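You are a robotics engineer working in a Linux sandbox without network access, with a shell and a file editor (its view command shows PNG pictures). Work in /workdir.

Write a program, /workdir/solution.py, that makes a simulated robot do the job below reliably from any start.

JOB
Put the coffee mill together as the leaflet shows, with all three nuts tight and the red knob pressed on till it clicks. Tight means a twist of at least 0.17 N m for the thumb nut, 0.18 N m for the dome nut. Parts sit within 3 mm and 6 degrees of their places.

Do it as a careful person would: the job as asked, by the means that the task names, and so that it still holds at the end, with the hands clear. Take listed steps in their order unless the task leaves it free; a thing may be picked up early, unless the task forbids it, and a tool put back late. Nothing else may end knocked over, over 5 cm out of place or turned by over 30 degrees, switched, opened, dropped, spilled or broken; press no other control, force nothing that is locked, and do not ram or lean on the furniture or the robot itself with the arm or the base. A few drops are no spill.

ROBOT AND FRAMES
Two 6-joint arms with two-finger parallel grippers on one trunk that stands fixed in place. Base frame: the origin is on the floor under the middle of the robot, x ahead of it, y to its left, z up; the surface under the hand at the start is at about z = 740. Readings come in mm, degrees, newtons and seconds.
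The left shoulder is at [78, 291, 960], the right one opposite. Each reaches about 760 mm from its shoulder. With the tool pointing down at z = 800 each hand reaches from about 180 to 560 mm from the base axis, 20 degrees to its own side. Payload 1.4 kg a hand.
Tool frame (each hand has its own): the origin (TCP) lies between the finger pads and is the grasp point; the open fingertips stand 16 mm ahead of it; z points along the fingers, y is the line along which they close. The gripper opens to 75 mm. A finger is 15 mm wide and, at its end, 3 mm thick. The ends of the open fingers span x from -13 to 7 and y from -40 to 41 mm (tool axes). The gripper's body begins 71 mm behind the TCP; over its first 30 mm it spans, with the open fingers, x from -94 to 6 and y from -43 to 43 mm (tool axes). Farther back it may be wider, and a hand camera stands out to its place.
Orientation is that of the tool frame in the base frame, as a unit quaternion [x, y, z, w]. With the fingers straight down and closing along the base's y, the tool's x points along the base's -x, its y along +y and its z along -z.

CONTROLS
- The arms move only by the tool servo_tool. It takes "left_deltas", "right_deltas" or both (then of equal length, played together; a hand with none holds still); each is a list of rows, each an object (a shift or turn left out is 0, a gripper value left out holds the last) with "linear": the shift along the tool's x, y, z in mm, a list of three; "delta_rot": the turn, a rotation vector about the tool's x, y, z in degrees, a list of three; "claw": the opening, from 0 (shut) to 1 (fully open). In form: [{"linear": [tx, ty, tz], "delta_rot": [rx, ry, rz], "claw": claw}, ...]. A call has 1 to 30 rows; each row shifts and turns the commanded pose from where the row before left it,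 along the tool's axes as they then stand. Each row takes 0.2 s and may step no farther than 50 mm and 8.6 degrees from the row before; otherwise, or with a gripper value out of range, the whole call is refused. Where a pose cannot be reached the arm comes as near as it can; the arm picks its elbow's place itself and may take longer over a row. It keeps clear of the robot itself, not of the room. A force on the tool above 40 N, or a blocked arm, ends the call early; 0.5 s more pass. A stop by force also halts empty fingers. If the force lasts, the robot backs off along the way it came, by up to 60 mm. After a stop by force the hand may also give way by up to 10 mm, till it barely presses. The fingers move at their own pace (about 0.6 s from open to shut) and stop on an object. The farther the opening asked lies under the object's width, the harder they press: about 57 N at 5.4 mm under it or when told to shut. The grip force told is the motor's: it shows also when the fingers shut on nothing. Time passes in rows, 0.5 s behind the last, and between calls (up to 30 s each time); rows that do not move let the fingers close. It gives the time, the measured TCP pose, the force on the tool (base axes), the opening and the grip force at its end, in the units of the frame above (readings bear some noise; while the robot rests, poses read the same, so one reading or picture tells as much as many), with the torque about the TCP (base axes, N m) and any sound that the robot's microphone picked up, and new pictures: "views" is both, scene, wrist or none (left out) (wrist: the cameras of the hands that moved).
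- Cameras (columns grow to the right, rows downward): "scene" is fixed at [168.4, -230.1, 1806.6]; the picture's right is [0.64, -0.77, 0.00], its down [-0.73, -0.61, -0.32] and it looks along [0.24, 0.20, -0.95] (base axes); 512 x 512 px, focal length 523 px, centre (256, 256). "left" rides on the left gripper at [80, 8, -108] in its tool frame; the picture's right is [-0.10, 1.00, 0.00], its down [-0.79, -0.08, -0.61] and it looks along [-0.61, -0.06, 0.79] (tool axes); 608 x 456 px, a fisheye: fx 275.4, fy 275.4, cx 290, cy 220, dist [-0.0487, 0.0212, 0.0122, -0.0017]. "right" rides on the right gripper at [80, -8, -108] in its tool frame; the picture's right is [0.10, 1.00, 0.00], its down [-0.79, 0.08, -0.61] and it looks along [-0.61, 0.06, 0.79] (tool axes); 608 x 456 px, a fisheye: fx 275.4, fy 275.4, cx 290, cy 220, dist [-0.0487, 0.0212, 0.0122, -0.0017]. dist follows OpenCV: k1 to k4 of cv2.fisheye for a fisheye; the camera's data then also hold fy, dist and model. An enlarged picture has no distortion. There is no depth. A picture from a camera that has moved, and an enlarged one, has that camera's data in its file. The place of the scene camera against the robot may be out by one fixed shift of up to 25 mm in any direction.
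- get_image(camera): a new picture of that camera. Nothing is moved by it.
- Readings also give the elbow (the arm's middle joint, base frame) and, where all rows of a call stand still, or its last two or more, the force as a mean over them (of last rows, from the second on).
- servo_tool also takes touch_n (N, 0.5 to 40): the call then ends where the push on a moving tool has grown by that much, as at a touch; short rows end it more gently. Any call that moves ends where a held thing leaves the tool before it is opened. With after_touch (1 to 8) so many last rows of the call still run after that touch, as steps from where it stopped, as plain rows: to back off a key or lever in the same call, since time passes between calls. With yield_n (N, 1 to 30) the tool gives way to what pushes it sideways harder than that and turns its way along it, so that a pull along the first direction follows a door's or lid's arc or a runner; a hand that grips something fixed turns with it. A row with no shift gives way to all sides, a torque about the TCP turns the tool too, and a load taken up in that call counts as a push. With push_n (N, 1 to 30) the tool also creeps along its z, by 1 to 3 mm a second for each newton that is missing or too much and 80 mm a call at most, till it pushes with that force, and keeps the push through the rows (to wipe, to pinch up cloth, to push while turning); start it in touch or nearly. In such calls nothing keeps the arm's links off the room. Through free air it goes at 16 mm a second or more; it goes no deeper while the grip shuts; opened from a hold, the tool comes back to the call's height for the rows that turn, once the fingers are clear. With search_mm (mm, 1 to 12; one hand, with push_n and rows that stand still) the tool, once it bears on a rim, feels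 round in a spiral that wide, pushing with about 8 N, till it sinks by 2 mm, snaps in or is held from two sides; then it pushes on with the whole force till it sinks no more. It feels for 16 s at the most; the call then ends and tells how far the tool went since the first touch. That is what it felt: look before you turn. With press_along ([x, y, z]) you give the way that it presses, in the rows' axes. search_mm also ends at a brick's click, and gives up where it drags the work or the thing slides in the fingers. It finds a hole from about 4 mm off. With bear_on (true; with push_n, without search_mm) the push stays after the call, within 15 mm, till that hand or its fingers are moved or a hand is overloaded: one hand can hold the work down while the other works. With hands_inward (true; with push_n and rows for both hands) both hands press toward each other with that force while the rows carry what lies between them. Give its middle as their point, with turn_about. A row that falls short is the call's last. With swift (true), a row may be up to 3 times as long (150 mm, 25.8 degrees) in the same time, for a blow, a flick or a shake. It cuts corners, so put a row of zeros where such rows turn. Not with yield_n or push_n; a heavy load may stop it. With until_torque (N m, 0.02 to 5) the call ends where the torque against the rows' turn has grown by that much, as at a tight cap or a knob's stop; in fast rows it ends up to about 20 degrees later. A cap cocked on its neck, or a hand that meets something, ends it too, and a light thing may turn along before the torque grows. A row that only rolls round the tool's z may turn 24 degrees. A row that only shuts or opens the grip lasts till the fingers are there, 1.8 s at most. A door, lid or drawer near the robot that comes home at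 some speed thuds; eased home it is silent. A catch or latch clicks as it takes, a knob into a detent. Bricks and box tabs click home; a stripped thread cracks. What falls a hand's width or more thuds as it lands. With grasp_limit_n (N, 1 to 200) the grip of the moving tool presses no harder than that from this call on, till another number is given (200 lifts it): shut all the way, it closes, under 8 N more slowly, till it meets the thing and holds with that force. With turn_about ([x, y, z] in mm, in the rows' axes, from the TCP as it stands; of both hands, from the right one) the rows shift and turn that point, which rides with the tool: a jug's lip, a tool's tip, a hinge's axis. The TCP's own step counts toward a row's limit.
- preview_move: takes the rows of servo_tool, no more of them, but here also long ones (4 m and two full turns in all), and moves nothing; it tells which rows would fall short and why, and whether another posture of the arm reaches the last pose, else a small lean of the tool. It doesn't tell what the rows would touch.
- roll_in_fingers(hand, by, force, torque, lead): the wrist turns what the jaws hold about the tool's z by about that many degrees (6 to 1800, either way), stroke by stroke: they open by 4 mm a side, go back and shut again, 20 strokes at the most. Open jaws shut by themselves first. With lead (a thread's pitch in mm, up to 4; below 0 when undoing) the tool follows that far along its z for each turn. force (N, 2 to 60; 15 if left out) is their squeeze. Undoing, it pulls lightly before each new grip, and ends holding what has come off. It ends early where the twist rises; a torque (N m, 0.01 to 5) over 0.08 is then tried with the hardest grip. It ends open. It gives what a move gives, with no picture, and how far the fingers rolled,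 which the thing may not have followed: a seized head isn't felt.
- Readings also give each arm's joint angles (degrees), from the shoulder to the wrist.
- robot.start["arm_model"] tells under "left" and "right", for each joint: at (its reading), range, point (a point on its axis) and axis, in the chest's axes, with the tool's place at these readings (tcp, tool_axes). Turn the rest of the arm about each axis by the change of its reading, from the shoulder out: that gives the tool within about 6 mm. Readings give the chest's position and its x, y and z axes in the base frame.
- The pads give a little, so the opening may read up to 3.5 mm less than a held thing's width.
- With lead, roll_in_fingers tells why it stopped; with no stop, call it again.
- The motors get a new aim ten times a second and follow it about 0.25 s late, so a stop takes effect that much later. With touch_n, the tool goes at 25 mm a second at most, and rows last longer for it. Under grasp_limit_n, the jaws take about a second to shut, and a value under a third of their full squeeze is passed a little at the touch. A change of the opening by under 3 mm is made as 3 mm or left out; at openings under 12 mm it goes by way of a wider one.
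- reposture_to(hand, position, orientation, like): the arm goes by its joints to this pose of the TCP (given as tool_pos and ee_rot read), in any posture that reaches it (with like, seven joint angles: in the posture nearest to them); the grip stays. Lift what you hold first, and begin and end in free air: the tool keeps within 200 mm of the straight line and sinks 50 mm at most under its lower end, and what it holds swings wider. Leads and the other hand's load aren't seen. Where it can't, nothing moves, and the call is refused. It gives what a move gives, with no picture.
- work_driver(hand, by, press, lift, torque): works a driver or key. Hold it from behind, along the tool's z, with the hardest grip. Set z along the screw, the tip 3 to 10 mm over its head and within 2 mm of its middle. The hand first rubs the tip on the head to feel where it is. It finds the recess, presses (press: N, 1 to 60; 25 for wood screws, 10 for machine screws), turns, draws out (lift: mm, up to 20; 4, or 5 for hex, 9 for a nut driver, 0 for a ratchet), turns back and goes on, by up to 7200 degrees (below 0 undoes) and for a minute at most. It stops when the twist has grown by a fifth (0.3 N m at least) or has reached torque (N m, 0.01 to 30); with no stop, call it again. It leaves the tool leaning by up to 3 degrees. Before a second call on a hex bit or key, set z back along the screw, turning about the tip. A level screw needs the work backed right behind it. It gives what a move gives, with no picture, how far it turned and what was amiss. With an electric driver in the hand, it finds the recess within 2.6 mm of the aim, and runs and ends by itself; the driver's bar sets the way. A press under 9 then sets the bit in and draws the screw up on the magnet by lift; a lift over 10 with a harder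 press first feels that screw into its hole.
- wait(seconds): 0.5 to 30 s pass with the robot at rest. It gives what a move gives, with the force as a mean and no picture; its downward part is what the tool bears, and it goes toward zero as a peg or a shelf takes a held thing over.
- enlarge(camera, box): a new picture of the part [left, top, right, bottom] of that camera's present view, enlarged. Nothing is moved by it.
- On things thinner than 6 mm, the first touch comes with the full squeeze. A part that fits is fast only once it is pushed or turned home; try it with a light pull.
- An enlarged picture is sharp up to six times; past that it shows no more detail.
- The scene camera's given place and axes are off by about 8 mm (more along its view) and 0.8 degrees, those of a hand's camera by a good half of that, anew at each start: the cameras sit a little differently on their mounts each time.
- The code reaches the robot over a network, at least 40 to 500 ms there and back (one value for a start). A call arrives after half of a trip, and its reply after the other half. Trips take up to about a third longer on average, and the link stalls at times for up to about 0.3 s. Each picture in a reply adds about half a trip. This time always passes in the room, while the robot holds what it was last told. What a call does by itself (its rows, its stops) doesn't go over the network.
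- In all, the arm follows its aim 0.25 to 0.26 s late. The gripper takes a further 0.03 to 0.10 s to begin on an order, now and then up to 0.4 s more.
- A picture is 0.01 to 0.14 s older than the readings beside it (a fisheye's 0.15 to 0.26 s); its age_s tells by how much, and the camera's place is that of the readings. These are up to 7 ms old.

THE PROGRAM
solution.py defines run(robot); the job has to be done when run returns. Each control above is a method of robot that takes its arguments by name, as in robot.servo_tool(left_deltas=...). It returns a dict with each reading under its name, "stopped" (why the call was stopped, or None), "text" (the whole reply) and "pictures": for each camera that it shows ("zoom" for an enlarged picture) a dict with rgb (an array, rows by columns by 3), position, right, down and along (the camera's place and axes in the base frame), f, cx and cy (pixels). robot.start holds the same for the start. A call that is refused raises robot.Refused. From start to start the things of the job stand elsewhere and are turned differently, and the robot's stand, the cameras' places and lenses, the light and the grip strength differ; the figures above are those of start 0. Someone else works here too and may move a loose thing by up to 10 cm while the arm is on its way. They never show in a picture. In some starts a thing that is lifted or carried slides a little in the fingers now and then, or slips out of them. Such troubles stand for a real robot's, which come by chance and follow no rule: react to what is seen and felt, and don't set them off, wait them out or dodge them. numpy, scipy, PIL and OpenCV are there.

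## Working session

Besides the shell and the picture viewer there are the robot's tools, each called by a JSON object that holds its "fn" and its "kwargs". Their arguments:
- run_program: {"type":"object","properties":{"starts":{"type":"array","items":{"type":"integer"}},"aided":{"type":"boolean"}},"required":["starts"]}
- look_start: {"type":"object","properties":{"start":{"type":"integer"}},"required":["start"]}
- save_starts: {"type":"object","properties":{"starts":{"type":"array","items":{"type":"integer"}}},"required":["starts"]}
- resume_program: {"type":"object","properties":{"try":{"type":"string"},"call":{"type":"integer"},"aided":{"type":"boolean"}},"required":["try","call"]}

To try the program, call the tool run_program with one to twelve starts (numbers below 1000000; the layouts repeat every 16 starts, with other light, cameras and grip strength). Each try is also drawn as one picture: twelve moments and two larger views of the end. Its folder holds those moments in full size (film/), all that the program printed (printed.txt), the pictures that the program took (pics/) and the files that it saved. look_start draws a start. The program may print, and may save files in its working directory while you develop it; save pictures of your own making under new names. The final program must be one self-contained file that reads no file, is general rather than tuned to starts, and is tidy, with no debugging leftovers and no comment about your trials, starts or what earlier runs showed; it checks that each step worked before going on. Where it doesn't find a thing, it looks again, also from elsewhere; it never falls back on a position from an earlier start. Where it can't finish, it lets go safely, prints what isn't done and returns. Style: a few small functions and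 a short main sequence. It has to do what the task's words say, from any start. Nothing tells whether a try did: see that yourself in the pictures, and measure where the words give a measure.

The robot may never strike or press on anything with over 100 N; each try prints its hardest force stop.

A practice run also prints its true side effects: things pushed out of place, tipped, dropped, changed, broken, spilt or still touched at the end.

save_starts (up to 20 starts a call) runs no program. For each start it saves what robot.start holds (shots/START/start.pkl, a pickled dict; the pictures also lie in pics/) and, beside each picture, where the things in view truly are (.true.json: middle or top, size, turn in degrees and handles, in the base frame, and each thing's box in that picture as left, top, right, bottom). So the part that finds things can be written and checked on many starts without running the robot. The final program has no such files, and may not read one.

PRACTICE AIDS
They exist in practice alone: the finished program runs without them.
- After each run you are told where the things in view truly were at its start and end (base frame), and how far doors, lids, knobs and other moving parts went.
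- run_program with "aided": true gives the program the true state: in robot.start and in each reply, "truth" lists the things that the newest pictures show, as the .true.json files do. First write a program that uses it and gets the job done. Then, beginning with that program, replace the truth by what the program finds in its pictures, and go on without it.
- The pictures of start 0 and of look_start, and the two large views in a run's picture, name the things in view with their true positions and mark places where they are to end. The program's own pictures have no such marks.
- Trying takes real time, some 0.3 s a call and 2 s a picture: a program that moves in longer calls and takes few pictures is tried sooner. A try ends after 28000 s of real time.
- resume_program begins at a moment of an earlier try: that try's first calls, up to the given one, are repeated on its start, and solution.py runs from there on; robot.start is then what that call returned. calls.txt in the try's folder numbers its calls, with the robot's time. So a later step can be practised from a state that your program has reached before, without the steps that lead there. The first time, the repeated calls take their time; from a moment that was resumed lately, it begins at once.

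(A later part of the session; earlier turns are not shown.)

```bash
cd /workdir; cat src/a_geometry.py src/d_arm.py
```

```text
"""Puts the coffee mill together in the order of its leaflet.

Parts are found by fitting their outlines to the hand cameras' pictures. Sightings of the case
calibrate the arms, and every step is looked at before the next one begins. Units: mm, degrees, N.
"""
from functools import cache

import cv2
import numpy as np
from scipy.optimize import linear_sum_assignment
from scipy.spatial import ConvexHull
from scipy.spatial.transform import Rotation

MAT = 740.0
inv, norm = np.linalg.inv, np.linalg.norm


class Failed(Exception):
    """A step did not work."""


# ---------------------------------------------------------------- geometry

def unit(v):
    return v / (norm(v, axis=-1, keepdims=True) + 1e-12)


def frame(place=(0, 0, 0), turn=(0, 0, 0)):
    """A pose from a position and a rotation vector."""
    pose = np.eye(4)
    pose[:3, :3] = cv2.Rodrigues(np.radians(np.array(turn, float)))[0]
    pose[:3, 3] = place
    return pose


def shift(x=0, y=0, z=0):
    return frame((x, y, z))


def turn(x=0, y=0, z=0):
    return frame(turn=(x, y, z))


def twist(six):
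    return frame(six[:3], six[3:])


def untwist(pose):
    return np.r_[pose[:3, 3], Rotation.from_matrix(pose[:3, :3]).as_rotvec(degrees=True)]


def apply(pose, points):
    return np.asarray(points, float) @ pose[:3, :3].T + pose[:3, 3]


def between(a, b, share):
    step = untwist(inv(a) @ b)
    return a @ twist(step * share)


def wrap(angle, period=360):
    return (angle + period / 2) % period - period / 2


def heading(vector):
    return np.degrees(np.arctan2(vector[1], vector[0]))


def lean(pose):
    """The angle between a pose's z and the vertical."""
    return np.degrees(np.arccos(np.clip(pose[2, 2], -1, 1)))


def on_mat(x, y, yaw=0):
    return frame((x, y, MAT), (0, 0, yaw))


def pointing(place, yaw, tilt):
    """A tool pose, fingers down but leaning by tilt toward the heading yaw."""
    return frame(place, (0, 0, yaw)) @ turn(y=180 - tilt)


def slopes(function, at, step=1e-3):
    """The Jacobian of a function by differences."""
    value = function(at)
    return np.stack([(function(at + step * d) - value) / step for d in np.eye(len(at))], -1)


# ---------------------------------------------------------------- kinematics

SIDES = {"left": 1, "right": -1}
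RANGES = np.array([[-148, 148], [-88, 118], [20, 175], [-88, 88], [-88, 88], [-118, 118]], float)
AXES = (2, 1, 1, 1, 0, 2)
LINKS = ([0, 0, 0], [20, 0, 0], [0, 0, 264], [245, 0, 60], [0, 0, -74], [0, 0, 0])
ZEROS = (0, 0, -90, -90, 0, 0)
FLANGE = frame((-44, 0, -166.3), (0, 180, 0))
MASSES = ((1, [0, 0, 132], 1.2), (2, [120, 0, 50], 1.0), (3, [20, 0, -40], 0.45), (4, [0, 0, -10], 0.4),
          (5, [0, 0, -70], 0.7))


def shoulder(side):
    return np.array([60.0, 300.0 * SIDES[side], 960.0])


def chain(side, joints):
    """The frames of the six joints and of the tool."""
    frames = [frame(shoulder(side))]
    for link, axis, zero, angle in zip(LINKS, AXES, ZEROS, joints):
        frames.append(frames[-1] @ frame(link, np.eye(3)[axis] * (angle + zero)))
    return np.array(frames[1:] + [frames[-1] @ FLANGE])


def forward(side, joints):
    return chain(side, joints)[-1]


def inverse(side, pose):
    """The joint angles for a tool pose; not-a-number where it is too far."""
    wrist = pose @ inv(FLANGE)
    swing = heading(wrist[:3, 3] - shoulder(side))
    wrist = turn(z=-swing) @ frame(-shoulder(side)) @ wrist
    pitch, bend, roll = Rotation.from_matrix(wrist[:3, :3]).as_euler("YXZ", degrees=True)
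    x, _, z = wrist[:3, 3] - apply(turn(y=pitch), LINKS[4]) - LINKS[1]
    upper, fore = norm(LINKS[2]), norm(LINKS[3])
    cosine = (x * x + z * z - upper ** 2 - fore ** 2) / (2 * upper * fore)
    if abs(cosine) > 1:
        return np.full(6, np.nan)
    knee = np.arccos(cosine)
    lift = heading([z, x]) - heading([upper + fore * cosine, fore * np.sin(knee)])
    elbow = np.degrees(knee) + heading(LINKS[3][::2])
    return np.array([swing, lift, elbow, pitch + 180 - lift - elbow, bend, roll])


def leeway(joints):
    """How far the joints are from their limits."""
    return np.nan_to_num(np.minimum(joints - RANGES[:, 0], RANGES[:, 1] - joints).min(), nan=-99)


def torques(frames, place, force, moment=(0, 0, 0)):
    """The joint torques (N m) of a force at a place and a moment."""
    axes = frames[np.arange(6), :3, AXES]
    return ((np.cross(place - frames[:6, :3, 3], force) / 1000 + moment) * axes).sum(1)


def own_weight(side, joints):
    frames = chain(side, joints)
    return sum(torques(frames, apply(frames[link], at), [0, 0, -9.81 * mass]) * (np.arange(6) <= link)
               for link, at, mass in MASSES)
# ---------------------------------------------------------------- one arm

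# An arm's errors: joint offsets, give per N m, play, the place of its base and that of its camera.
USUAL_ERRORS = np.r_[np.zeros(6), 0, 0.055, 0.03, 0.28, 0.6, 0, 0.17, 0.06, 0.03, 0.03, 0.11, 0.07,
                     0, 0, -2, 0, -1.15, 0, np.zeros(6)]
ERROR_SPREAD = np.r_[0.8, 1, 1, 2, 2, 3, 0.001, 0.03, 0.06, 0.2, 0.3, 0.001, np.full(6, 0.035),
                     4, 4, 2, 0.35, 0.35, 0.1, 3, 3, 4, 0.35, 0.35, 0.35]
FRICTION = np.array([0.3, 1.15, 0.9, 0.85, 0.7, 0.6])
SUBSETS = [np.flatnonzero([n >> joint & 1 for joint in range(6)]) for n in range(1, 64)]
OPEN = 75.0


def camera_pose(picture):
    axes = np.array([picture["right"], picture["down"], picture["along"]]).T
    return frame(picture["position"], Rotation.from_matrix(axes).as_rotvec(degrees=True))


class Arm:
    """Moves a soft arm by its joints, against their friction, and tells where it truly is."""

    def __init__(self, robot, side):
        self.robot, self.side, self.errors = robot, side, USUAL_ERRORS.copy()
        self.joints = self.order = inverse(side, self.reading(robot.start))
        self.flank, self.drag = np.zeros(6), np.array([-FRICTION, FRICTION])
        self.width = OPEN
        self.lens = robot.start["pictures"][side]
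        self.mount = inv(self.reading(robot.start)) @ camera_pose(self.lens)
        self.fingers = inv(self.mount)
        self.find_fingers()

    def find_fingers(self):
        """Measures where the fingers sit before the camera."""
        view, hand = View(self.lens, self.mount), hand_shape(OPEN)
        guesses = [frame(self.mount[:3, 2] * depth) for depth in range(-12, 13, 2)]
        pose, found, _ = seek(view, hand, guesses, 10, within(5, 0.3), tries=4, slack=0.7)
        if found > 0.5:
            self.fingers = inv(self.mount) @ pose

    def reading(self, reply):
        rotation = Rotation.from_quat(reply[self.side + "_ee_rot"])
        return frame(reply[self.side + "_tool_pos"], rotation.as_rotvec(degrees=True))

    def camera(self, joints=None, flank=None, errors=None):
        joints, flank = self.joints if joints is None else joints, self.flank if flank is None else flank
        offset, give, play, base, mount = (self.errors if errors is None else errors).reshape(5, 6)
        true = joints + offset + give * own_weight(self.side, joints) - play * flank
        root = frame(shoulder(self.side))
        return root @ twist(base) @ inv(root) @ forward(self.side, true) @ self.mount @ twist(mount)

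    def hand(self, joints=None, flank=None):
        return self.camera(joints, flank) @ self.fingers

    @property
    def pose(self):
        return self.hand()

    def body(self):
        return Thing("hand", self.pose, gripper(round(self.width)))

    def solve(self, goal):
        """The joint readings at which the hand truly is at the goal."""
        aim = goal @ inv(self.hand()) @ forward(self.side, self.joints)
        for _ in range(3):
            joints = inverse(self.side, aim)
            if np.isnan(joints).any():
                break
            aim = aim @ inv(self.hand(joints, np.zeros(6))) @ goal
        return inverse(self.side, aim)

    def track(self, joints):
        play = USUAL_ERRORS[12:18]
        self.flank, self.joints = (self.flank + (joints - self.joints) / play).clip(-1, 1), joints

    def note(self, reply):
        self.track(inverse(self.side, self.reading(reply)))
        self.width, self.reply = reply[self.side + "_grip_width"], reply
        log("joints", self)

    def send(self, orders, width=None, **options):
        """Plays commanded joint angles as rows."""
        rows = []
        for order in orders:
            first, whole = self.order, untwist(inv(forward(self.side, self.order)) @ forward(self.side, order))
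            count = int(max(norm(whole[:3]) / 45, norm(whole[3:]) / 8)) + 1
            for k in range(1, count + 1):
                last, self.order = self.order, first + (order - first) * k / count
                step = untwist(inv(forward(self.side, last)) @ forward(self.side, self.order))
                rows.append({"linear": step[:3].tolist(), "delta_rot": step[3:].tolist()})
        if width is not None:
            rows[0]["claw"] = float(np.clip(width / OPEN, 0, 1))
        for k in range(0, len(rows), 30):
            reply = self.robot.servo_tool(**{self.side + "_deltas": rows[k:k + 30]}, **options)
            self.note(reply)
            if reply["stopped"] or any("out of reach" in key for key in reply):
                self.order = self.joints
                raise Failed(f"the {self.side} arm was held up: {reply['stopped'] or 'out of reach'}")

    def follow(self, path, **options):
        """Leads the joints along a path, ahead of it by their friction."""
        orders, last, lead = [], self.joints, self.order - self.joints
        if min(leeway(joints) for joints in path) < 0:
            raise Failed(f"the {self.side} arm can't reach there")
        for joints in path:
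            lead = (lead + 8 * (joints - last)).clip(*self.drag * 0.9)
            orders.append(joints + lead)
            last = joints
        self.send(orders + orders[-1:], **options)

    def straight(self, goal, start=None, step=12):
        """The joint path of a straight line."""
        start = self.hand() if start is None else start
        way = untwist(inv(start) @ goal)
        count = int(max(norm(way[:3]) / step, norm(way[3:]) / 6)) + 1
        return [self.solve(between(start, goal, k / count)) for k in range(1, count + 1)]

    def way(self, pose, point, weights):
        """The weighted shift of a point of the hand and its turn, from here to a pose, in the room's axes."""
        now = self.pose
        return np.r_[apply(pose, point) - apply(now, point), untwist(pose @ inv(now))[3:]] * weights

    def nudge(self, goal, point, weights):
        """One pulse toward the goal, by the few joints that help most."""
        rates = slopes(lambda joints: self.way(self.hand(joints), point, weights), self.joints)
        wanted = self.way(goal, point, weights)
        options = []
        for subset in SUBSETS:
            step = np.zeros(6)
            step[subset] = np.linalg.lstsq(rates[:, subset], wanted, rcond=None)[0]
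            scatter = (0.09 * FRICTION ** 0.5 * (step != 0) + 0.15 * abs(step)) * norm(rates, axis=0)
            options.append((norm(wanted - rates @ step) ** 2 + norm(scatter) ** 2, tuple(step)))
        step, before = np.array(min(options)[1]), self.joints
        way_of, up = np.sign(step), (step > 0).astype(int)
        step += (way_of - self.flank) * abs(way_of) * self.errors[12:18]
        rest = self.drag.mean(0)
        pulse = before + step + np.where(way_of, 1.1 * self.drag[up, range(6)], rest)
        self.send([pulse, pulse, before + step + rest])
        short = (before + step - self.joints) * abs(way_of)
        stuck = way_of * (abs(self.joints - before) < 0.05)
        self.drag[up, range(6)] += (0.4 * short + 0.03 * stuck).clip(-0.2, 0.2)
        self.drag = self.drag.clip([-2.2 * FRICTION, 0.2 * FRICTION], [-0.2 * FRICTION, 2.2 * FRICTION])

    def settle(self, goal, tolerance, point=(0, 0, 0), weights=(1, 1, 1, 0.8, 0.8, 0.8)):
        """Nudges the hand till this point of it is where the goal has it."""
        for _ in range(12):
            if norm(self.way(goal, point, weights)) < tolerance:
                break
            self.nudge(goal, point, weights)

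    def move(self, goal, tolerance=None):
        self.follow(self.straight(goal))
        if tolerance:
            self.settle(goal, tolerance)

    def rest(self):
        """Takes the lead off the joints, so that they stop creeping."""
        self.send([self.joints + self.drag.mean(0)])

    def jaws(self, width, **options):
        self.send([self.joints + self.drag.mean(0)] * 3, width, **options)

    def look(self, place=None, radius=0):
        """A picture from the hand's camera: all of it, or enlarged to so many mm round a place."""
        camera = self.camera()
        if place is None:
            picture = self.robot.get_image(camera=self.side)["pictures"][self.side]
        else:
            middle = View(self.lens, camera).project(np.array(place, float)).clip(50, (558, 406))
            half = np.clip(self.lens["f"] * np.arctan2(radius, norm(place - camera[:3, 3])), 50, 170)
            box = np.r_[middle - half, middle + half].clip(0, (608, 456, 608, 456))
            picture = self.robot.enlarge(camera=self.side, box=[int(edge) for edge in box])["pictures"]["zoom"]
        view = View(picture, camera, hand_shape(round(self.width)).placed(self.pose))
        view.arm, view.joints, view.flank = self, self.joints, self.flank
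        return view


def swing(start, goal, step=4.0):
    """The joint path that turns all joints evenly."""
    count = int(abs(goal - start).max() / step) + 1
    return [start + (goal - start) * k / count for k in range(1, count + 1)]
```

```bash
cd /workdir; cat src/b_vision.py src/c_parts.py
```

```text
# ---------------------------------------------------------------- shapes and pictures

class Shape:
    """A body as convex solids, with the edges that show on it and points on its skin."""

    def __init__(self, step=1.5):
        self.step, self.solids, self.cones, self.rims = step, [], [], []
        self.points, self.ways, self.skin = np.zeros((3, 0, 3))

    def solid(self, corners):
        corners = np.array(corners, float)
        hull = ConvexHull(corners)
        self.solids.append(np.unique(hull.equations.round(5), axis=0))
        shares = np.array([(i, j, 12 - i - j) for i in range(13) for j in range(13 - i)]) / 12
        skin = np.vstack([corners, (shares @ corners[hull.simplices]).reshape(-1, 3)])
        self.skin = np.r_[self.skin, skin[np.unique(np.round(skin / 7), axis=0, return_index=True)[1]]]
        return self

    def edge(self, points, ways):
        self.points, self.ways = np.r_[self.points, points], np.r_[self.ways, ways]
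        return self

    def marks(self, length):
        count = int(length / self.step) + 1
        return (np.arange(count)[:, None] + 0.5) / count

    def line(self, *corners):
        for a, b in zip(np.array(corners[:-1], float), np.array(corners[1:], float)):
            shares = self.marks(norm(b - a))
            self.edge(a + shares * (b - a), 0 * shares + unit(b - a))
        return self

    def ring(self, radius, z, x=0, arc=(0, 360)):
        first, span = np.radians([arc[0], arc[1] - arc[0]])
        a = first + span * self.marks(max(radius, 2 * self.step) * span)
        return self.edge(np.c_[x + radius * np.cos(a), radius * np.sin(a), z + 0 * a],
                         np.c_[-np.sin(a), np.cos(a), 0 * a])

    def square(self, xs, ys, z):
        return self.line(*[(xs[i], ys[j], z) for i, j in ((0, 0), (1, 0), (1, 1), (0, 1), (0, 0))])

    def block(self, xs, ys, zs):
        return self.solid([(x, y, z) for x in xs for y in ys for z in zs])

    def box(self, xs, ys, zs):
        for x, y in ((x, y) for x in xs for y in ys):
            self.line((x, y, zs[0]), (x, y, zs[1]))
        return self.block(xs, ys, zs).square(xs, ys, zs[0]).square(xs, ys, zs[1])

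    def turned(self, *profile, x=0, outline=True):
        """A round solid from (radius, z) pairs."""
        for (r0, z0), (r1, z1) in zip(profile, profile[1:] if outline else ()):
            self.cones.append((np.array([x, 0., z0]), np.array([x, 0., z1]), r0, r1))
        return self.solid([(x + r * np.cos(a), r * np.sin(a), z)
                           for r, z in profile for a in np.radians(range(0, 360, 15))])

    def rounded(self, *profile):
        """A smooth round solid, of which only the silhouette shows."""
        normals = np.r_[[(0, -1)], unit(np.diff(profile, axis=0)) @ [[0, -1], [1, 0]], [(0, 1)]]
        self.rims += [(Shape(self.step).ring(*corner), *pair) for corner, *pair in zip(profile, normals, normals[1:])]
        return self.turned(*profile)

    def add(self, other, pose=np.eye(4)):
        self.solids += other.placed(pose)
        self.cones += [(apply(pose, a), apply(pose, b), *radii) for a, b, *radii in other.cones]
        self.skin = np.r_[self.skin, apply(pose, other.skin)]
        return self.edge(apply(pose, other.points), other.ways @ pose[:3, :3].T)

    def placed(self, pose):
        back = inv(pose)
        return [planes @ back for planes in self.solids]

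    def middle(self):
        return (self.skin.min(0) + self.skin.max(0)) / 2

    def radius(self):
        return norm(self.skin - self.middle(), axis=1).max()

    def outline(self, eye):
        """The edges and the silhouette lines of the round solids, as seen from eye."""
        points, ways = [self.points], [self.ways]
        for a, b, r0, r1 in self.cones:
            axis, shares = unit(b - a), self.marks(norm(b - a))
            height = (eye - a) @ axis
            out = eye - a - height * axis
            cosine = (r0 + (r1 - r0) * height / norm(b - a)) / norm(out)
            for sine in np.sqrt(1 - cosine ** 2) * np.array([1, -1]) if abs(cosine) < 1 else ():
                side = cosine * unit(out) + sine * np.cross(axis, unit(out))
                low, high = a + r0 * side, b + r1 * side
                points.append(low + shares * (high - low))
                ways.append(0 * shares + unit(high - low))
        for rim, below, above in self.rims:
            sights = eye - rim.points
            sights = np.c_[(sights[:, :2] * unit(rim.points[:, :2])).sum(1), sights[:, 2]]
            grazed = (sights @ below) * (sights @ above) < 0
            points.append(rim.points[grazed])
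            ways.append(rim.ways[grazed])
        return np.vstack(points), np.vstack(ways)


def hidden(points, eye, solids):
    """Which points lie behind one of the solids."""
    behind = np.zeros(len(points), bool)
    for planes in solids:
        rate = (eye - points) @ planes[:, :3].T
        share = (-0.06 - points @ planes[:, :3].T - planes[:, 3]) / np.where(abs(rate) < 1e-9, 1e-9, rate)
        behind |= np.where(rate < 0, share, 0).max(1).clip(0) < np.where(rate >= 0, share, 1).min(1)
    return behind


def gap(points, solids):
    """Roughly the least distance from the points to the solids; below 0 inside."""
    return min([(points @ planes[:, :3].T + planes[:, 3]).max(1).min(initial=999) for planes in solids] + [999])


class View:
    """A picture with its camera's pose and the solids that stand in its way."""

    def __init__(self, picture, camera, screens=()):
        self.rgb, self.camera, self.screens = picture["rgb"], camera, list(screens)
        self.f, self.dist = picture["f"], picture.get("dist")
        self.centre = np.array([picture["cx"], picture["cy"]]) - 0.5
        self.image = cv2.GaussianBlur(np.log(self.rgb.astype(np.float32) + 20), (0, 0), 1.0)
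        self.vivid, self.grains = 2.8 * self.image - 2 * self.image.mean(2, keepdims=True), {}
        self.noise = np.median(norm(self.vivid[2::4] - self.vivid[:-2:4], axis=2)) / 2

    def bend(self, angle):
        return 1 + angle ** 2 * np.polyval(self.dist[::-1], angle ** 2)

    def project(self, points):
        local = apply(inv(self.camera), points)
        if self.dist is None:
            return local[..., :2] / local[..., 2:].clip(1e-3) * self.f + self.centre
        angle = np.arctan2(norm(local[..., :2], axis=-1, keepdims=True), local[..., 2:])
        return unit(local[..., :2]) * angle * self.bend(angle) * self.f + self.centre

    def ray(self, pixels):
        flat = (np.asarray(pixels, float) - self.centre) / self.f
        size = norm(flat, axis=-1, keepdims=True)
        angle = np.arctan(size)
        for _ in range(0 if self.dist is None else 8):
            angle = size / self.bend(angle)
        return np.concatenate([unit(flat) * np.sin(angle), np.cos(angle)], -1) @ self.camera[:3, :3].T

    def inside(self, pixels, border=4):
        return ((pixels > border) & (pixels < np.array(self.rgb.shape[1::-1]) - border - 1)).all(-1)

    def colours(self, points):
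        """The logarithms of the colours at those of the points that are in the picture."""
        pixels = self.project(points)
        return self.image[tuple(pixels[self.inside(pixels)].round().astype(int).T[::-1])]

    def edges(self, shape, pose, others=()):
        """The visible edge points of a shape, their pixels and their normals in the picture."""
        eye = self.camera[:3, 3]
        points, ways = shape.outline(apply(inv(pose), eye))
        places = apply(pose, points)
        pixels = self.project(places)
        runs = self.project(apply(pose, points + 0.1 * ways)) - pixels
        keep = np.flatnonzero(self.inside(pixels) & (norm(runs, axis=1) * norm(places - eye, axis=1) > 0.02 * self.f))
        keep = keep[~hidden(places[keep], eye, [*shape.placed(pose), *others, *self.screens])]
        return points[keep], pixels[keep], unit(runs[keep]) @ [[0, 1], [-1, 0]]

    def match(self, pixels, normals, width):
        """How far along each normal the picture's nearest edge lies, and how clear it is."""
        reach = int(2 * width) + 3
        steps, profile = np.arange(-reach, reach + 1), 0
        for aside in (-2, 0, 2):
            spots = (pixels + aside * normals @ [[0, 1], [-1, 0]])[:, None] + steps[:, None] * normals[:, None]
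            profile = profile + cv2.remap(self.vivid, spots.astype(np.float32), None, cv2.INTER_CUBIC,
                                          borderMode=cv2.BORDER_REPLICATE) / 3
        slope = norm(profile[:, 2:] - profile[:, :-2], axis=2) / 2
        a, b, c, steps = slope[:, :-2], slope[:, 1:-1], slope[:, 2:], steps[2:-2]
        peaks = (b >= a) & (b > c)
        best = (peaks * (b - self.noise).clip(1e-4, 0.12) ** 0.8 * np.exp(-0.5 * (steps / width) ** 2)).argmax(1)
        a, b, c, peak = (table[np.arange(len(best)), best] for table in (a, b, c, peaks))
        clear = peak * ((b - 1.4 * self.noise) / 0.03).clip(0, 1)
        return steps[best] + peak * 0.5 * (a - c) / np.minimum(a - 2 * b + c, -1e-6), clear

    def grain(self, scale):
        """The directions of the picture's edges at a coarser scale, as doubled angles."""
        if scale not in self.grains:
            small = cv2.resize(self.vivid, None, fx=1 / scale, fy=1 / scale, interpolation=cv2.INTER_AREA)
            gx, gy = cv2.Sobel(small, -1, 1, 0) / 8, cv2.Sobel(small, -1, 0, 1) / 8
            xx, yy, xy = (gx * gx).sum(2), (gy * gy).sum(2), (gx * gy).sum(2)
            self.grains[scale] = cv2.GaussianBlur(np.dstack([xx - yy, 2 * xy]) / (xx + yy + 3e-3)[..., None], (0, 0), 0.8)
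        return self.grains[scale]

    def detail(self, place):
        """Pixels per mm at a place."""
        return self.f / norm(place - self.camera[:3, 3])

    def sweep(self, shape, pose, reach, slack=1.0, others=()):
        """Slides the outline over the picture by up to reach mm; gives the best score and pose."""
        middle = apply(pose, shape.middle())
        sight = middle - self.camera[:3, 3]
        _, pixels, normals = self.edges(shape, pose, others)
        scale = max(1, round(slack * self.detail(middle)))
        cells = int(reach * self.detail(middle) / scale) + 1
        size = 2 * cells + 1
        grain, votes = np.pad(self.grain(scale), ((cells, cells + 1),) * 2 + ((0, 0),)), np.zeros((size, size))
        for (x, y), (nx, ny) in zip(((pixels + 0.5) / scale).astype(int), normals.astype(np.float32)):
            votes += grain[y:y + size, x:x + size] @ np.array([nx * nx - ny * ny, 2 * nx * ny])
        slide = (np.array(np.unravel_index(votes.argmax(), votes.shape))[::-1] - cells) * scale
        moved = frame(self.ray(self.project(middle) + slide) * norm(sight) - sight) @ pose
        return votes.max() / max(len(pixels), 30), moved


def within(shifts, turns, axes=np.eye(4)):
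    """The information matrix of a pose that is known to so many mm and degrees along these axes."""
    both = np.kron(np.eye(2), axes[:3, :3])
    return both @ np.diag(np.r_[np.ones(3) * shifts, np.ones(3) * turns] ** -2.0) @ both.T


def fit(views, shape, pose, holds, slack=1.0, others=(), prior=None):
    """Draws a shape's edges onto those of the pictures.

    holds: how well the prior is known, about the shape's middle and in its axes.
    slack: by how many mm the edges may be off at first.
    Gives the pose, the share of edges that were found and the information matrix.
    """
    middle, prior = frame(shape.middle()), pose if prior is None else prior
    widest = np.clip(1.3 * slack * views[0].detail(apply(pose, shape.middle())), 2, 20)
    for width in [*np.geomspace(widest, 1.5, int(np.log(widest) * 2.5) + 1), 1.5]:
        rows, misses, weights = [], [], []
        for view in views:
            points, pixels, normals = view.edges(shape, pose, others)
            if len(points):
                miss, weight = view.match(pixels, normals, width)
                points = points - middle[:3, 3]
                rows.append(slopes(lambda x: (view.project(apply(pose @ middle @ twist(x), points)) * normals).sum(1),
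                                   np.zeros(6), 0.01))
                misses.append(miss)
                weights.append(weight)
        if not rows:
            return pose, 0.0, holds
        rows, miss, weight = np.vstack(rows), np.concatenate(misses), np.concatenate(weights)
        away, step = untwist(inv(prior @ middle) @ pose @ middle), np.zeros(6)
        for _ in range(6):
            trust = weight / (1 + ((miss - rows @ step) / (0.5 * width)) ** 2) ** 2 / (4 + width ** 2)
            information = rows.T @ (rows * trust[:, None]) + holds
            step = np.linalg.solve(information, rows.T @ (trust * miss) - holds @ away)
        pose = pose @ middle @ twist(step) @ inv(middle)
    found = weight * np.exp(-0.5 * ((miss - rows @ step) / 1.5) ** 2)
    return pose, found.sum() / max(len(found), 15), information


def seek(view, shape, guesses, reach, holds, others=(), tries=1, slack=1.0):
    """Sweeps each guess over the picture and fits the most promising ones."""
    swept = sorted((view.sweep(shape, guess, reach, slack, others) for guess in guesses), key=lambda s: -s[0])
    return max((fit([view], shape, pose, holds, 1.5 * slack, others) for _, pose in swept[:tries]),
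               key=lambda result: result[1])
# ---------------------------------------------------------------- the parts (origin: middle of the foot)

TOP = 100.0
FRONT = Shape(3).line((-44.2, -62, 12), (-44.2, -62, 54), (44.2, -62, 54), (44.2, -62, 12))
FRONT.add(Shape(3).square((-25, 25), (64.4, 80.7), 0), frame((0, -62.1, 0), (90, 0, 0)))


def case_shape():
    """The drawer's opening faces -y."""
    case = Shape(4).block((-70, 70), (-70, 70), (0, 11)).square((-70, 70), (-70, 70), 11)
    case.box((-62, 62), (-62, 62), (12, 88.5)).box((-66.8, 66.8), (-66.8, 66.8), (88.5, TOP)).add(FRONT)
    half = Shape(2).ring(39.8, TOP, arc=(0, 180)).ring(21.7, TOP, arc=(18, 162))
    half.line((22, -5.45, TOP), (26.8, -5.45, TOP), (26.8, 5.45, TOP), (22, 5.45, TOP))
    half.add(Shape(2).turned((2.45, TOP), (2.45, 111)), shift(48, 48))
    return case.add(half).add(half, turn(z=180))


def drawer_shape():
    """The origin lies on the back of the front panel; the box runs along +y."""
    drawer = Shape(3).box((-47.5, 47.5), (-7.6, 0), (0, 45)).block((-43.1, 43.1), (0, 103), (0, 5))
    drawer.block((-43.1, -38.2), (0, 103), (0, 38)).block((38.2, 43.1), (0, 103), (0, 38)).block((-40, 40), (100.5, 105.6), (0, 38))
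    for z in (0, 38.2):
        drawer.line((-43.1, 0, z), (-43.1, 99, z)).line((43.1, 0, z), (43.1, 99, z)).line((-38, 105.6, z), (38, 105.6, z))
    drawer.line((-38.2, 0, 38.2), (-38.2, 100.5, 38.2), (38.2, 100.5, 38.2), (38.2, 0, 38.2))
    pull = Shape().turned((5, 0), (5, 9)).turned((8.9, 10.1), (8.9, 18.1)).ring(8.9, 10.1).ring(7.9, 19.1)
    return drawer.add(pull, frame((0, -7.6, 24.5), (90, 0, 0)))


def spindle_shape():
    spindle = Shape().turned((4, 0), (4, 10), outline=False).turned((15.25, 11.1), (15.25, 15), (7.35, 33.4))
    spindle.ring(15.25, 11.1).ring(7.35, 33.4).turned((5, 33.4), (5, 93)).ring(5, 93)
    return spindle.box((-3.3, 3.3), (-3.3, 3.3), (93, 103.6)).turned((3, 103.6), (3, 112)).ring(2, 112.8)


def ring_shape():
    ring = Shape(1).turned((20.8, 0.5), (20.8, 21.5)).ring(20.8, 0.4).ring(20.8, 22).ring(17.5, 22)
    return ring.box((20, 25.65), (-4.1, 4.1), (0, 8.9)).box((-25.65, -20), (-4.1, 4.1), (0, 8.9))


def hopper_shape():
    hopper = Shape(2).turned((25.15, 0), (25.15, 16.3)).turned((25.15, 16.3), (33, 34.3), (33, 41))
    hopper.ring(25.15, 2.5).ring(33, 46).ring(30.35, 46).ring(11.05, 41.5).ring(7.35, 41.5)
    ear = Shape(2).block((23, 60), (-8.9, 8.9), (0, 2.5)).turned((11.85, 0), (11.85, 2.5), x=67.9, outline=False)
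    for z in (0, 2.5):
        ear.ring(11.85, z, 67.9, (-125, 125)).line((24, 8.9, z), (58, 8.9, z)).line((24, -8.9, z), (58, -8.9, z))
    return hopper.add(ear.ring(3.4, 2.5, 67.9)).add(ear, turn(z=180))


def crank_shape():
    crank = Shape().turned((10.8, 0), (10.8, 11.6)).ring(10.8, 0.6).ring(10.8, 11.6)
    crank.square((-3.63, 3.63), (-3.63, 3.63), 11.6).turned((9.8, 0), (9.8, 8.2), x=82).ring(9.8, 0.6, 82).ring(9.8, 8.2, 82)
    crank.turned((3, 8.2), (3, 24.5), x=82).ring(2, 25.6, 82).block((8, 74), (-5.85, 5.85), (0, 7.2))
    for y, z in ((y, z) for y in (-5.85, 5.85) for z in (0.6, 7.2)):
        crank.line((10, y, z), (72, y, z))
    return crank


@cache
def hand_shape(width):
    """The gripper in its tool frame; only the fingers have edges."""
    finger = Shape().solid([(x, width / 2 + y, z) for z, back, thick in ((16, -6, 2.5), (-7, -26, 7), (-30, -46, 15.5))
                            for x in (6.5, back) for y in (0, thick)])
    finger.solid([(x, width / 2 + y, z) for z, back, thick in ((-30, -46, 15.5), (-43, -62, 20), (-57, -95, 24), (-70, -95, 24))
                  for x in (6.5, back) for y in (0, thick)])
    for line in (((6.5, 2.8, 14.5), (6.5, 7.28, -10.44), (6.5, 15.41, -30)), ((-8.88, 0, 14), (-37.42, 1.22, -20)),
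                 ((6.5, 0.6, 16), (6.5, 1.8, 16))):
        finger.line(*(np.array(line) + (0, width / 2, 0)))
    hand = Shape().add(finger).add(finger, np.diag([1., -1, 1, 1])).block((-95, 6.5), (-45, 45), (-100, -70))
    return hand.block((-120, 0), (-45, 45), (-200, -100))


@cache
def gripper(width):
    """The hand with its camera."""
    return Shape().add(hand_shape(width)).block((65, 103), (-28, 28), (-137, -100)).block((0, 65), (-15, 15), (-127, -112))


SHAPES = {
    "case": case_shape(), "drawer": drawer_shape(), "spindle": spindle_shape(), "ring burr": ring_shape(),
    "hopper": hopper_shape(), "crank": crank_shape(),
    "thumb nut": Shape(1).turned((6.95, 0), (6.95, 4.4)).turned((12.15, 4.4), (12.15, 13))
    .ring(6.95, 0).ring(12.15, 4.5).ring(11.5, 14).ring(2.8, 14),
    "bush": Shape(1).turned((7.1, 0), (7.1, 8.5)).turned((10.45, 8.5), (10.45, 26.9))
    .ring(7.1, 0.2).ring(10.45, 8.5).ring(10.45, 27).ring(5.3, 27),
    "lid": Shape().turned((33.9, 0.2), (33.9, 2), (14.9, 5), outline=False).turned((14.9, 5), (14.9, 13.5))
    .ring(33.9, 0.2).ring(33.9, 2).ring(14.9, 5).ring(14.45, 14).ring(11.05, 14),
    "collar": Shape(1).turned((16.95, 0.7), (16.95, 8), outline=False).ring(16.95, 0.7).ring(16.07, 9).ring(5.43, 9),
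    "dome nut": Shape(1).turned((12.85, 0.7), (12.85, 9.2)).ring(12.85, 0.7).ring(12.3, 10)
    .rounded((12.3, 10), (11.2, 13), (9.5, 15.5), (5.5, 17), (0.5, 17.7)),
    "knob": Shape(1).turned((10.05, 0), (10.05, 18)).ring(10.05, 0).ring(10.05, 18).ring(4.5, 0)
    .rounded((10.1, 18), (14.05, 23.3), (14.05, 31.45), (10.6, 34.5), (3, 36)),
}
```

```bash
cd /workdir; cat src/e_calibration.py src/f_survey.py src/g_bench.py src/h_world.py
```

```text
# ---------------------------------------------------------------- calibration on the case

CASE = SHAPES["case"]
FREE = within(25, 6)


class Calibration:
    """A Kalman filter over both arms' errors and the case's place on the mat."""

    def __init__(self, arms, case):
        self.arms = arms
        self.state = np.r_[USUAL_ERRORS, USUAL_ERRORS, case[:2, 3], heading(case[:3, 0])]
        self.spread = np.diag(np.r_[ERROR_SPREAD, ERROR_SPREAD, 40, 40, 15] ** 2.0)
        self.publish()

    def publish(self):
        for k, arm in enumerate(self.arms):
            arm.errors = self.state[30 * k:30 * k + 30]
        self.pose = on_mat(*self.state[60:])

    def case_moved(self, case):
        self.state[60:] = [*case[:2, 3], heading(case[:3, 0])]
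        self.spread[60:], self.spread[:, 60:] = 0, 0
        self.spread[60:, 60:] = np.diag([40.0, 40, 15]) ** 2
        self.publish()

    def correct(self, view):
        """Puts an earlier picture's camera where it is now known to have been."""
        camera = view.arm.camera(view.joints, view.flank)
        view.screens, view.camera = [planes @ view.camera @ inv(camera) for planes in view.screens], camera

    def learn(self, view, case, information):
        """Takes in a sighting of the case; gives where it is seen by the corrected camera."""
        middle, seen = frame(CASE.middle()), inv(view.camera) @ case
        used = np.r_[np.arange(30) + 30 * self.arms.index(view.arm), 60, 61, 62]

        def miss(x):
            camera = view.arm.camera(view.joints, view.flank, x[:30]) @ twist(x[33:])
            return untwist(inv(camera @ seen @ middle) @ on_mat(*x[30:33]) @ middle)

        state = self.state
        for _ in range(2):
            x = np.r_[state[used], np.zeros(6)]
            rates, rows = slopes(miss, x), np.zeros((6, 63))
            rows[:, used] = rates[:, :33]
            noise = inv(information) + rates[:, 33:] @ inv(within(0.5, 0.17)) @ rates[:, 33:].T
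            surprise = miss(x) + rows @ (self.state - state)
            expected = rows @ self.spread @ rows.T + noise
            expected += noise * max(0, surprise @ inv(expected) @ surprise / 15 - 1)
            gain = self.spread @ rows.T @ inv(expected)
            state = self.state - gain @ surprise
        self.state, self.spread = state, self.spread - gain @ rows @ self.spread
        self.publish()
        self.correct(view)
        return view.camera @ seen
# ---------------------------------------------------------------- surveying the bench

POSTS = ((0, 330), (35, 330), (70, 330), (40, 200))


def lookout(arm, inward, distance):
    """A high pose over the bench, turned toward the middle by so many degrees."""
    yaw = -SIDES[arm.side] * inward
    place = apply(frame(shoulder(arm.side), (0, 0, yaw)), (distance, 0, 80))
    return inverse(arm.side, pointing(place, yaw, 10))


def bearing(arm, place):
    return heading(place[:2] - shoulder(arm.side)[:2])


def park(arm):
    arm.follow(swing(arm.joints, lookout(arm, -20, 240)))


def look_out(arm, post):
    arm.follow(swing(arm.joints, lookout(arm, *post)))
    arm.rest()


def overview(arm, posts):
    views = []
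    for post in posts:
        look_out(arm, post)
        views.append(arm.look())
    return views


def spot_case(views):
    """Searches wide pictures for the case; a quarter turn is left open."""
    guesses = [on_mat(x, y, yaw) for x in (300, 430, 560) for y in (-170, 0, 170) for yaw in range(0, 90, 10)]
    return max((seek(view, CASE, guesses, 85, within(15, 3), tries=6, slack=3.5) for view in views),
               key=lambda result: result[1])[0]


def see_case(view, guess, others=()):
    """Fits the case near a rough guess."""
    middle = frame(apply(guess, CASE.middle()))
    sight = unit(middle[:3, 3] - view.camera[:3, 3])
    guesses = [middle @ frame(sight * depth, sight * roll) @ inv(middle) @ guess
               for roll in (-5, -2.5, 0, 2.5, 5) for depth in (-14, 0, 14)]
    pose = seek(view, CASE, guesses, 45, FREE, others, tries=4, slack=2)[0]
    return fit([view], CASE, pose, FREE, 2, others)


def facing(sightings):
    """By how many quarter turns the case was taken wrongly, judged by its studs, slots and front."""
    def score(view, case):
        _, pixels, normals = view.edges(FRONT, case, CASE.placed(case))
        miss, clear = view.match(pixels, normals, 2) if len(pixels) else np.zeros((2, 0))
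        return fit([view], CASE, case, FREE, 0.5)[1] + (clear * (abs(miss) < 2) - 0.45).sum() / len(FRONT.points)

    return max((0, 90, 180, 270), key=lambda yaw: sum(score(view, case @ turn(z=yaw)) for view, case in sightings))


def case_views(arm, calibration):
    """Looks at the case from all round, as far as the arm reaches."""
    sightings = []
    for aside, tilt in ((0, 35), (0, 52), (-40, 40), (-45, 22), (-85, 22), (0, 15), (45, 22), (85, 22), (40, 40)):
        middle = apply(calibration.pose, (0, 0, 65))
        pose = pointing(middle, bearing(arm, middle) + aside, tilt) @ shift(z=-190)
        if leeway(arm.solve(pose)) > 4:
            arm.follow(swing(arm.joints, arm.solve(pose)))
            arm.rest()
            view = arm.look(middle, 135)
            case, found, information = see_case(view, calibration.pose)
            if found > 0.5:
                sightings.append((view, calibration.learn(view, case, information)))
    return sightings


def calibrate(arms):
    """Finds the case, the way it faces and the arms' errors."""
    views, sightings = [], []
    for arm in arms:
        views += overview(arm, POSTS[1:2])
        park(arm)
    calibration = Calibration(arms, spot_case(views))
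    for arm in arms:
        sightings += case_views(arm, calibration)
        park(arm)
    if len(sightings) < 4:
        raise Failed("the case was not found")
    right_way = turn(z=facing(sightings))
    fits = [(view, *see_case(view, case @ right_way)) for view, case in sightings]
    calibration = Calibration(arms, calibration.pose @ right_way)
    for view, case, found, information in fits:
        if found > 0.88 * np.median([found for _, _, found, _ in fits]):
            calibration.learn(view, case, information)
    return calibration
# ---------------------------------------------------------------- what lies where

CELL = 2.5
GRID = np.dstack(np.meshgrid(np.arange(120, 820, CELL), np.arange(-600, 600, CELL), [MAT + 3], indexing="ij"))
LYING = frame((0, 0, 12.9), (0, 78, 0)) @ shift(z=-20)
# kind: half the width of its footprint, its poses on the mat about the footprint's widest place
LOOKS = {
    "drawer": (46, [turn(z=yaw) @ shift(y=-48) for yaw in range(0, 360, 10)]),
    "hopper": (29, [turn(z=yaw) for yaw in range(0, 180, 9)]),
    "crank": (10, [turn(z=yaw) @ shift(x) for yaw in range(0, 360, 9) for x in (0, -82)]),
    "lid": (33, [np.eye(4)]), "ring burr": (20, [turn(z=yaw) for yaw in range(0, 180, 15)]),
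    "spindle": (14, [turn(z=yaw) for yaw in (0, 30, 60)]),
    "knob": (13, [turn(z=yaw) @ LYING for yaw in range(0, 360, 15)]),
    "collar": (16, [np.eye(4)]), "thumb nut": (12, [np.eye(4)]), "dome nut": (12, [np.eye(4)]), "bush": (9, [np.eye(4)]),
}


def disc(diameter):
    return cv2.getStructuringElement(cv2.MORPH_ELLIPSE, (int(diameter) | 1,) * 2)


def depth_of(mask):
    """How far each cell lies inside a mask, in mm."""
    return CELL * cv2.distanceTransform(mask.astype(np.uint8), cv2.DIST_L2, 5)


def cells(points):
    index = np.round((points[..., :2] - GRID[0, 0, :2]) / CELL).astype(int).clip(0, np.array(GRID.shape[:2]) - 1)
    return index[..., 0], index[..., 1]


def tint(colours):
    return colours[..., 1:2] - colours[..., ::2]


def commonest(tints):
    some = tints[::len(tints) // 200 + 1]
    return some[(norm(some[:, None] - some, axis=2) < 0.04).sum(0).argmax()]


def ground_tint(views, zone):
    return commonest(np.vstack([tint(view.colours(GRID[zone][::7])) for view in views]))


def looks_bare(view, ground):
    """The cells where a picture shows nothing but smooth ground of this tint."""
    slope = np.sqrt(sum((cv2.Sobel(view.image, -1, *way) ** 2).mean(2) for way in ((1, 0), (0, 1)))) / 8
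    bare = ((norm(tint(view.image) - ground, axis=2) < 0.075) & (slope < 0.03)).astype(np.uint8)
    bare = cv2.morphologyEx(bare, cv2.MORPH_OPEN, disc(11 if view.dist is None else 5))
    return cv2.remap(bare, view.project(GRID).astype(np.float32), None, cv2.INTER_NEAREST) > 0


def bare_ground(views, case):
    """The cells of the mat that are free, and those of the bench beside it."""
    around = abs(norm(GRID - case[:3, 3], axis=2) - 150) < 40
    groups = [[view for view in views if view.arm.side == side] for side in SIDES]
    mat = np.any([looks_bare(view, ground_tint(group, around)) for group in groups for view in group], 0)
    rows, columns = (np.flatnonzero(mat.sum(axis) > 25)[[0, -1]] for axis in (1, 0))
    bare = mat.copy()
    for group, strip in zip(groups, (np.s_[columns[1]:], np.s_[:columns[0]])):
        zone = np.zeros_like(mat)
        zone[rows[0]:rows[1], strip] = True
        ground = ground_tint(group, zone & (depth_of(zone) < 100))
        bare |= zone & np.any([looks_bare(view, ground) for view in group], 0)
    return mat, bare, rows, columns


def on_the_mat(pose):
    """What is known of a thing that lies on the mat: its height and its lean."""
    return within((15, 15, 1.5), (0.6, 0.6, 20), inv(pose))


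def footprint(shape, pose, margin):
    mask = np.zeros(GRID.shape[:2], bool)
    mask[cells(apply(pose, shape.skin))] = True
    return depth_of(~mask) <= margin


def spots(taken, zone):
    """The widest places of the footprints, with their half widths."""
    depth = cv2.GaussianBlur(depth_of(cv2.morphologyEx(taken.astype(np.uint8), cv2.MORPH_CLOSE, disc(3))), (0, 0), 1)
    peaks = zone & (depth >= cv2.dilate(depth, disc(9))) & (depth > 6) & (depth < 65)
    found = []
    for half, x, y in sorted(zip(depth[peaks], *GRID[peaks].T[:2]), reverse=True):
        if all(np.hypot(x - place[0], y - place[1]) > max(size, 15) for place, size in found):
            found.append((np.array([x, y, MAT]), half))
    return found


def sightline(view, place, solids):
    """How well a wide picture shows a place: nearer and unhidden is better."""
    points = place + np.array([(0, 0, 25), (25, 0, 5), (-25, 0, 5), (0, 25, 5), (0, -25, 5), (0, 0, 60)])
    eye, pixels = view.camera[:3, 3], view.project(points)
    seen = view.inside(pixels, 25) & (norm(pixels - view.centre, axis=1) < 260) & ~hidden(points, eye, solids + view.screens)
    return seen.mean() - norm(place - eye) / 1000


def recognise(view, place, half, solids):
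    """Fits each kind of part that suits the footprint; gives its score, kind and pose."""
    results = []
    for kind, (size, stances) in LOOKS.items():
        if half - 20 < size < half + 8:
            swept = sorted((view.sweep(SHAPES[kind], frame(place) @ stance, 8 + half / 2, 2, solids) for stance in stances),
                           key=lambda result: -result[0])
            for _, pose in swept[:3]:
                pose = dropped(pose, view, kind)
                pose, found, _ = fit([view], SHAPES[kind], pose, on_the_mat(pose), (6, 4, 3, 2, 1.5), solids)
                results.append((found, kind, pose))
    return results


def dropped(pose, view, kind):
    """Slides a pose along the line of sight till the part lies on the mat."""
    sight = apply(pose, SHAPES[kind].middle()) - view.camera[:3, 3]
    return frame(sight / sight[2] * (MAT + LOOKS[kind][1][0][2, 3] - pose[2, 3])) @ pose
# ---------------------------------------------------------------- the things, and moving among them

class Thing:
    """A shape that lies on the mat, or rides on a hand or on the case."""

    def __init__(self, kind, pose, shape=None):
        self.kind, self.shape, self.carrier, self.local = kind, shape or SHAPES[kind], None, pose
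        self.reach = self.shape.radius()

    @property
    def pose(self):
        return self.local if self.carrier is None else self.carrier.pose @ self.local

    def put(self, pose, carrier=None):
        self.carrier, self.local = carrier, pose if carrier is None else inv(carrier.pose) @ pose

    def middle(self):
        return apply(self.pose, self.shape.middle())

    def solids(self):
        return self.shape.placed(self.pose)

    def gap(self, points):
        near = points[norm(points - self.middle(), axis=1) < self.reach + 40]
        return gap(apply(inv(self.pose), near), self.shape.solids) if len(near) else 40


TRUNK = Shape().block((-100, 163), (-500, 500), (815, 860))


class Bench:
    """Knows where everything is and moves the arms clear of it."""

    def __init__(self, arms, calibration):
        self.arms, self.calibration = arms, calibration
        self.case = Thing("case", np.eye(4))
        self.case.carrier = calibration
        self.things = [self.case, Thing("trunk", np.eye(4), TRUNK)]

    def named(self, kind):
        return [thing for thing in self.things if thing.kind == kind]

    def other(self, arm):
        return self.arms[1 - self.arms.index(arm)]

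    def solids(self, but=()):
        return [planes for thing in self.things if thing not in but for planes in thing.solids()]

    def room(self, points, arm, but=()):
        """The least distance of the points from the things and from the other hand."""
        things = [thing for thing in self.things if thing not in but and thing.carrier is not arm]
        return min(thing.gap(points) for thing in things + [self.other(arm).body()])

    def sweep_room(self, arm, path):
        """The room that the hand and its load have at each place of a joint path."""
        skin = np.vstack([arm.body().shape.skin] + [apply(thing.local, thing.shape.skin)
                                                    for thing in self.things if thing.carrier is arm])
        clouds = (apply(arm.hand(joints), skin) for joints in path)
        return np.array([min(self.room(points, arm), points[:, 2].min() - MAT) for points in clouds])

    def travel(self, arm, goal):
        """Takes the hand to a pose or to joint angles, over whatever is in the way."""
        goal = arm.solve(goal) if goal.ndim == 2 else goal
        if leeway(goal) < 0:
            raise Failed(f"the {arm.side} arm can't reach there")
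        routes = []
        for height in (0, 30, 60, 100, 150, 200):
            stops = [arm.joints, raised(arm, arm.joints, height), raised(arm, goal, height), goal]
            path = [joints for a, b in zip(stops, stops[1:]) if norm(b - a) > 0.01 for joints in swing(a, b)] or [goal]
            room = self.sweep_room(arm, [arm.joints] + path)
            places = np.array([forward(arm.side, joints)[:3, 3] for joints in [arm.joints] + path])
            wanted = np.minimum(*(room[end] - 1 + 0.15 * norm(places - places[end], axis=1) for end in (0, -1)))
            routes.append(((room - wanted.clip(None, 20)).min(), path))
            if routes[-1][0] > 0:
                break
        arm.follow(max(routes, key=lambda route: route[0])[1])


def raised(arm, joints, height):
    """The posture with the tool so much higher, drawn back as far as that needs."""
    pose = forward(arm.side, joints)
    inward = unit((shoulder(arm.side) - pose[:3, 3]) * [1, 1, 0])
    height = min(height, max(0, 1080 - pose[2, 3]))
    for back in range(0, 200 if height else 0, 10):
        higher = inverse(arm.side, frame(inward * back + [0, 0, height]) @ pose)
        if leeway(higher) > 2:
            return higher
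    return joints
```

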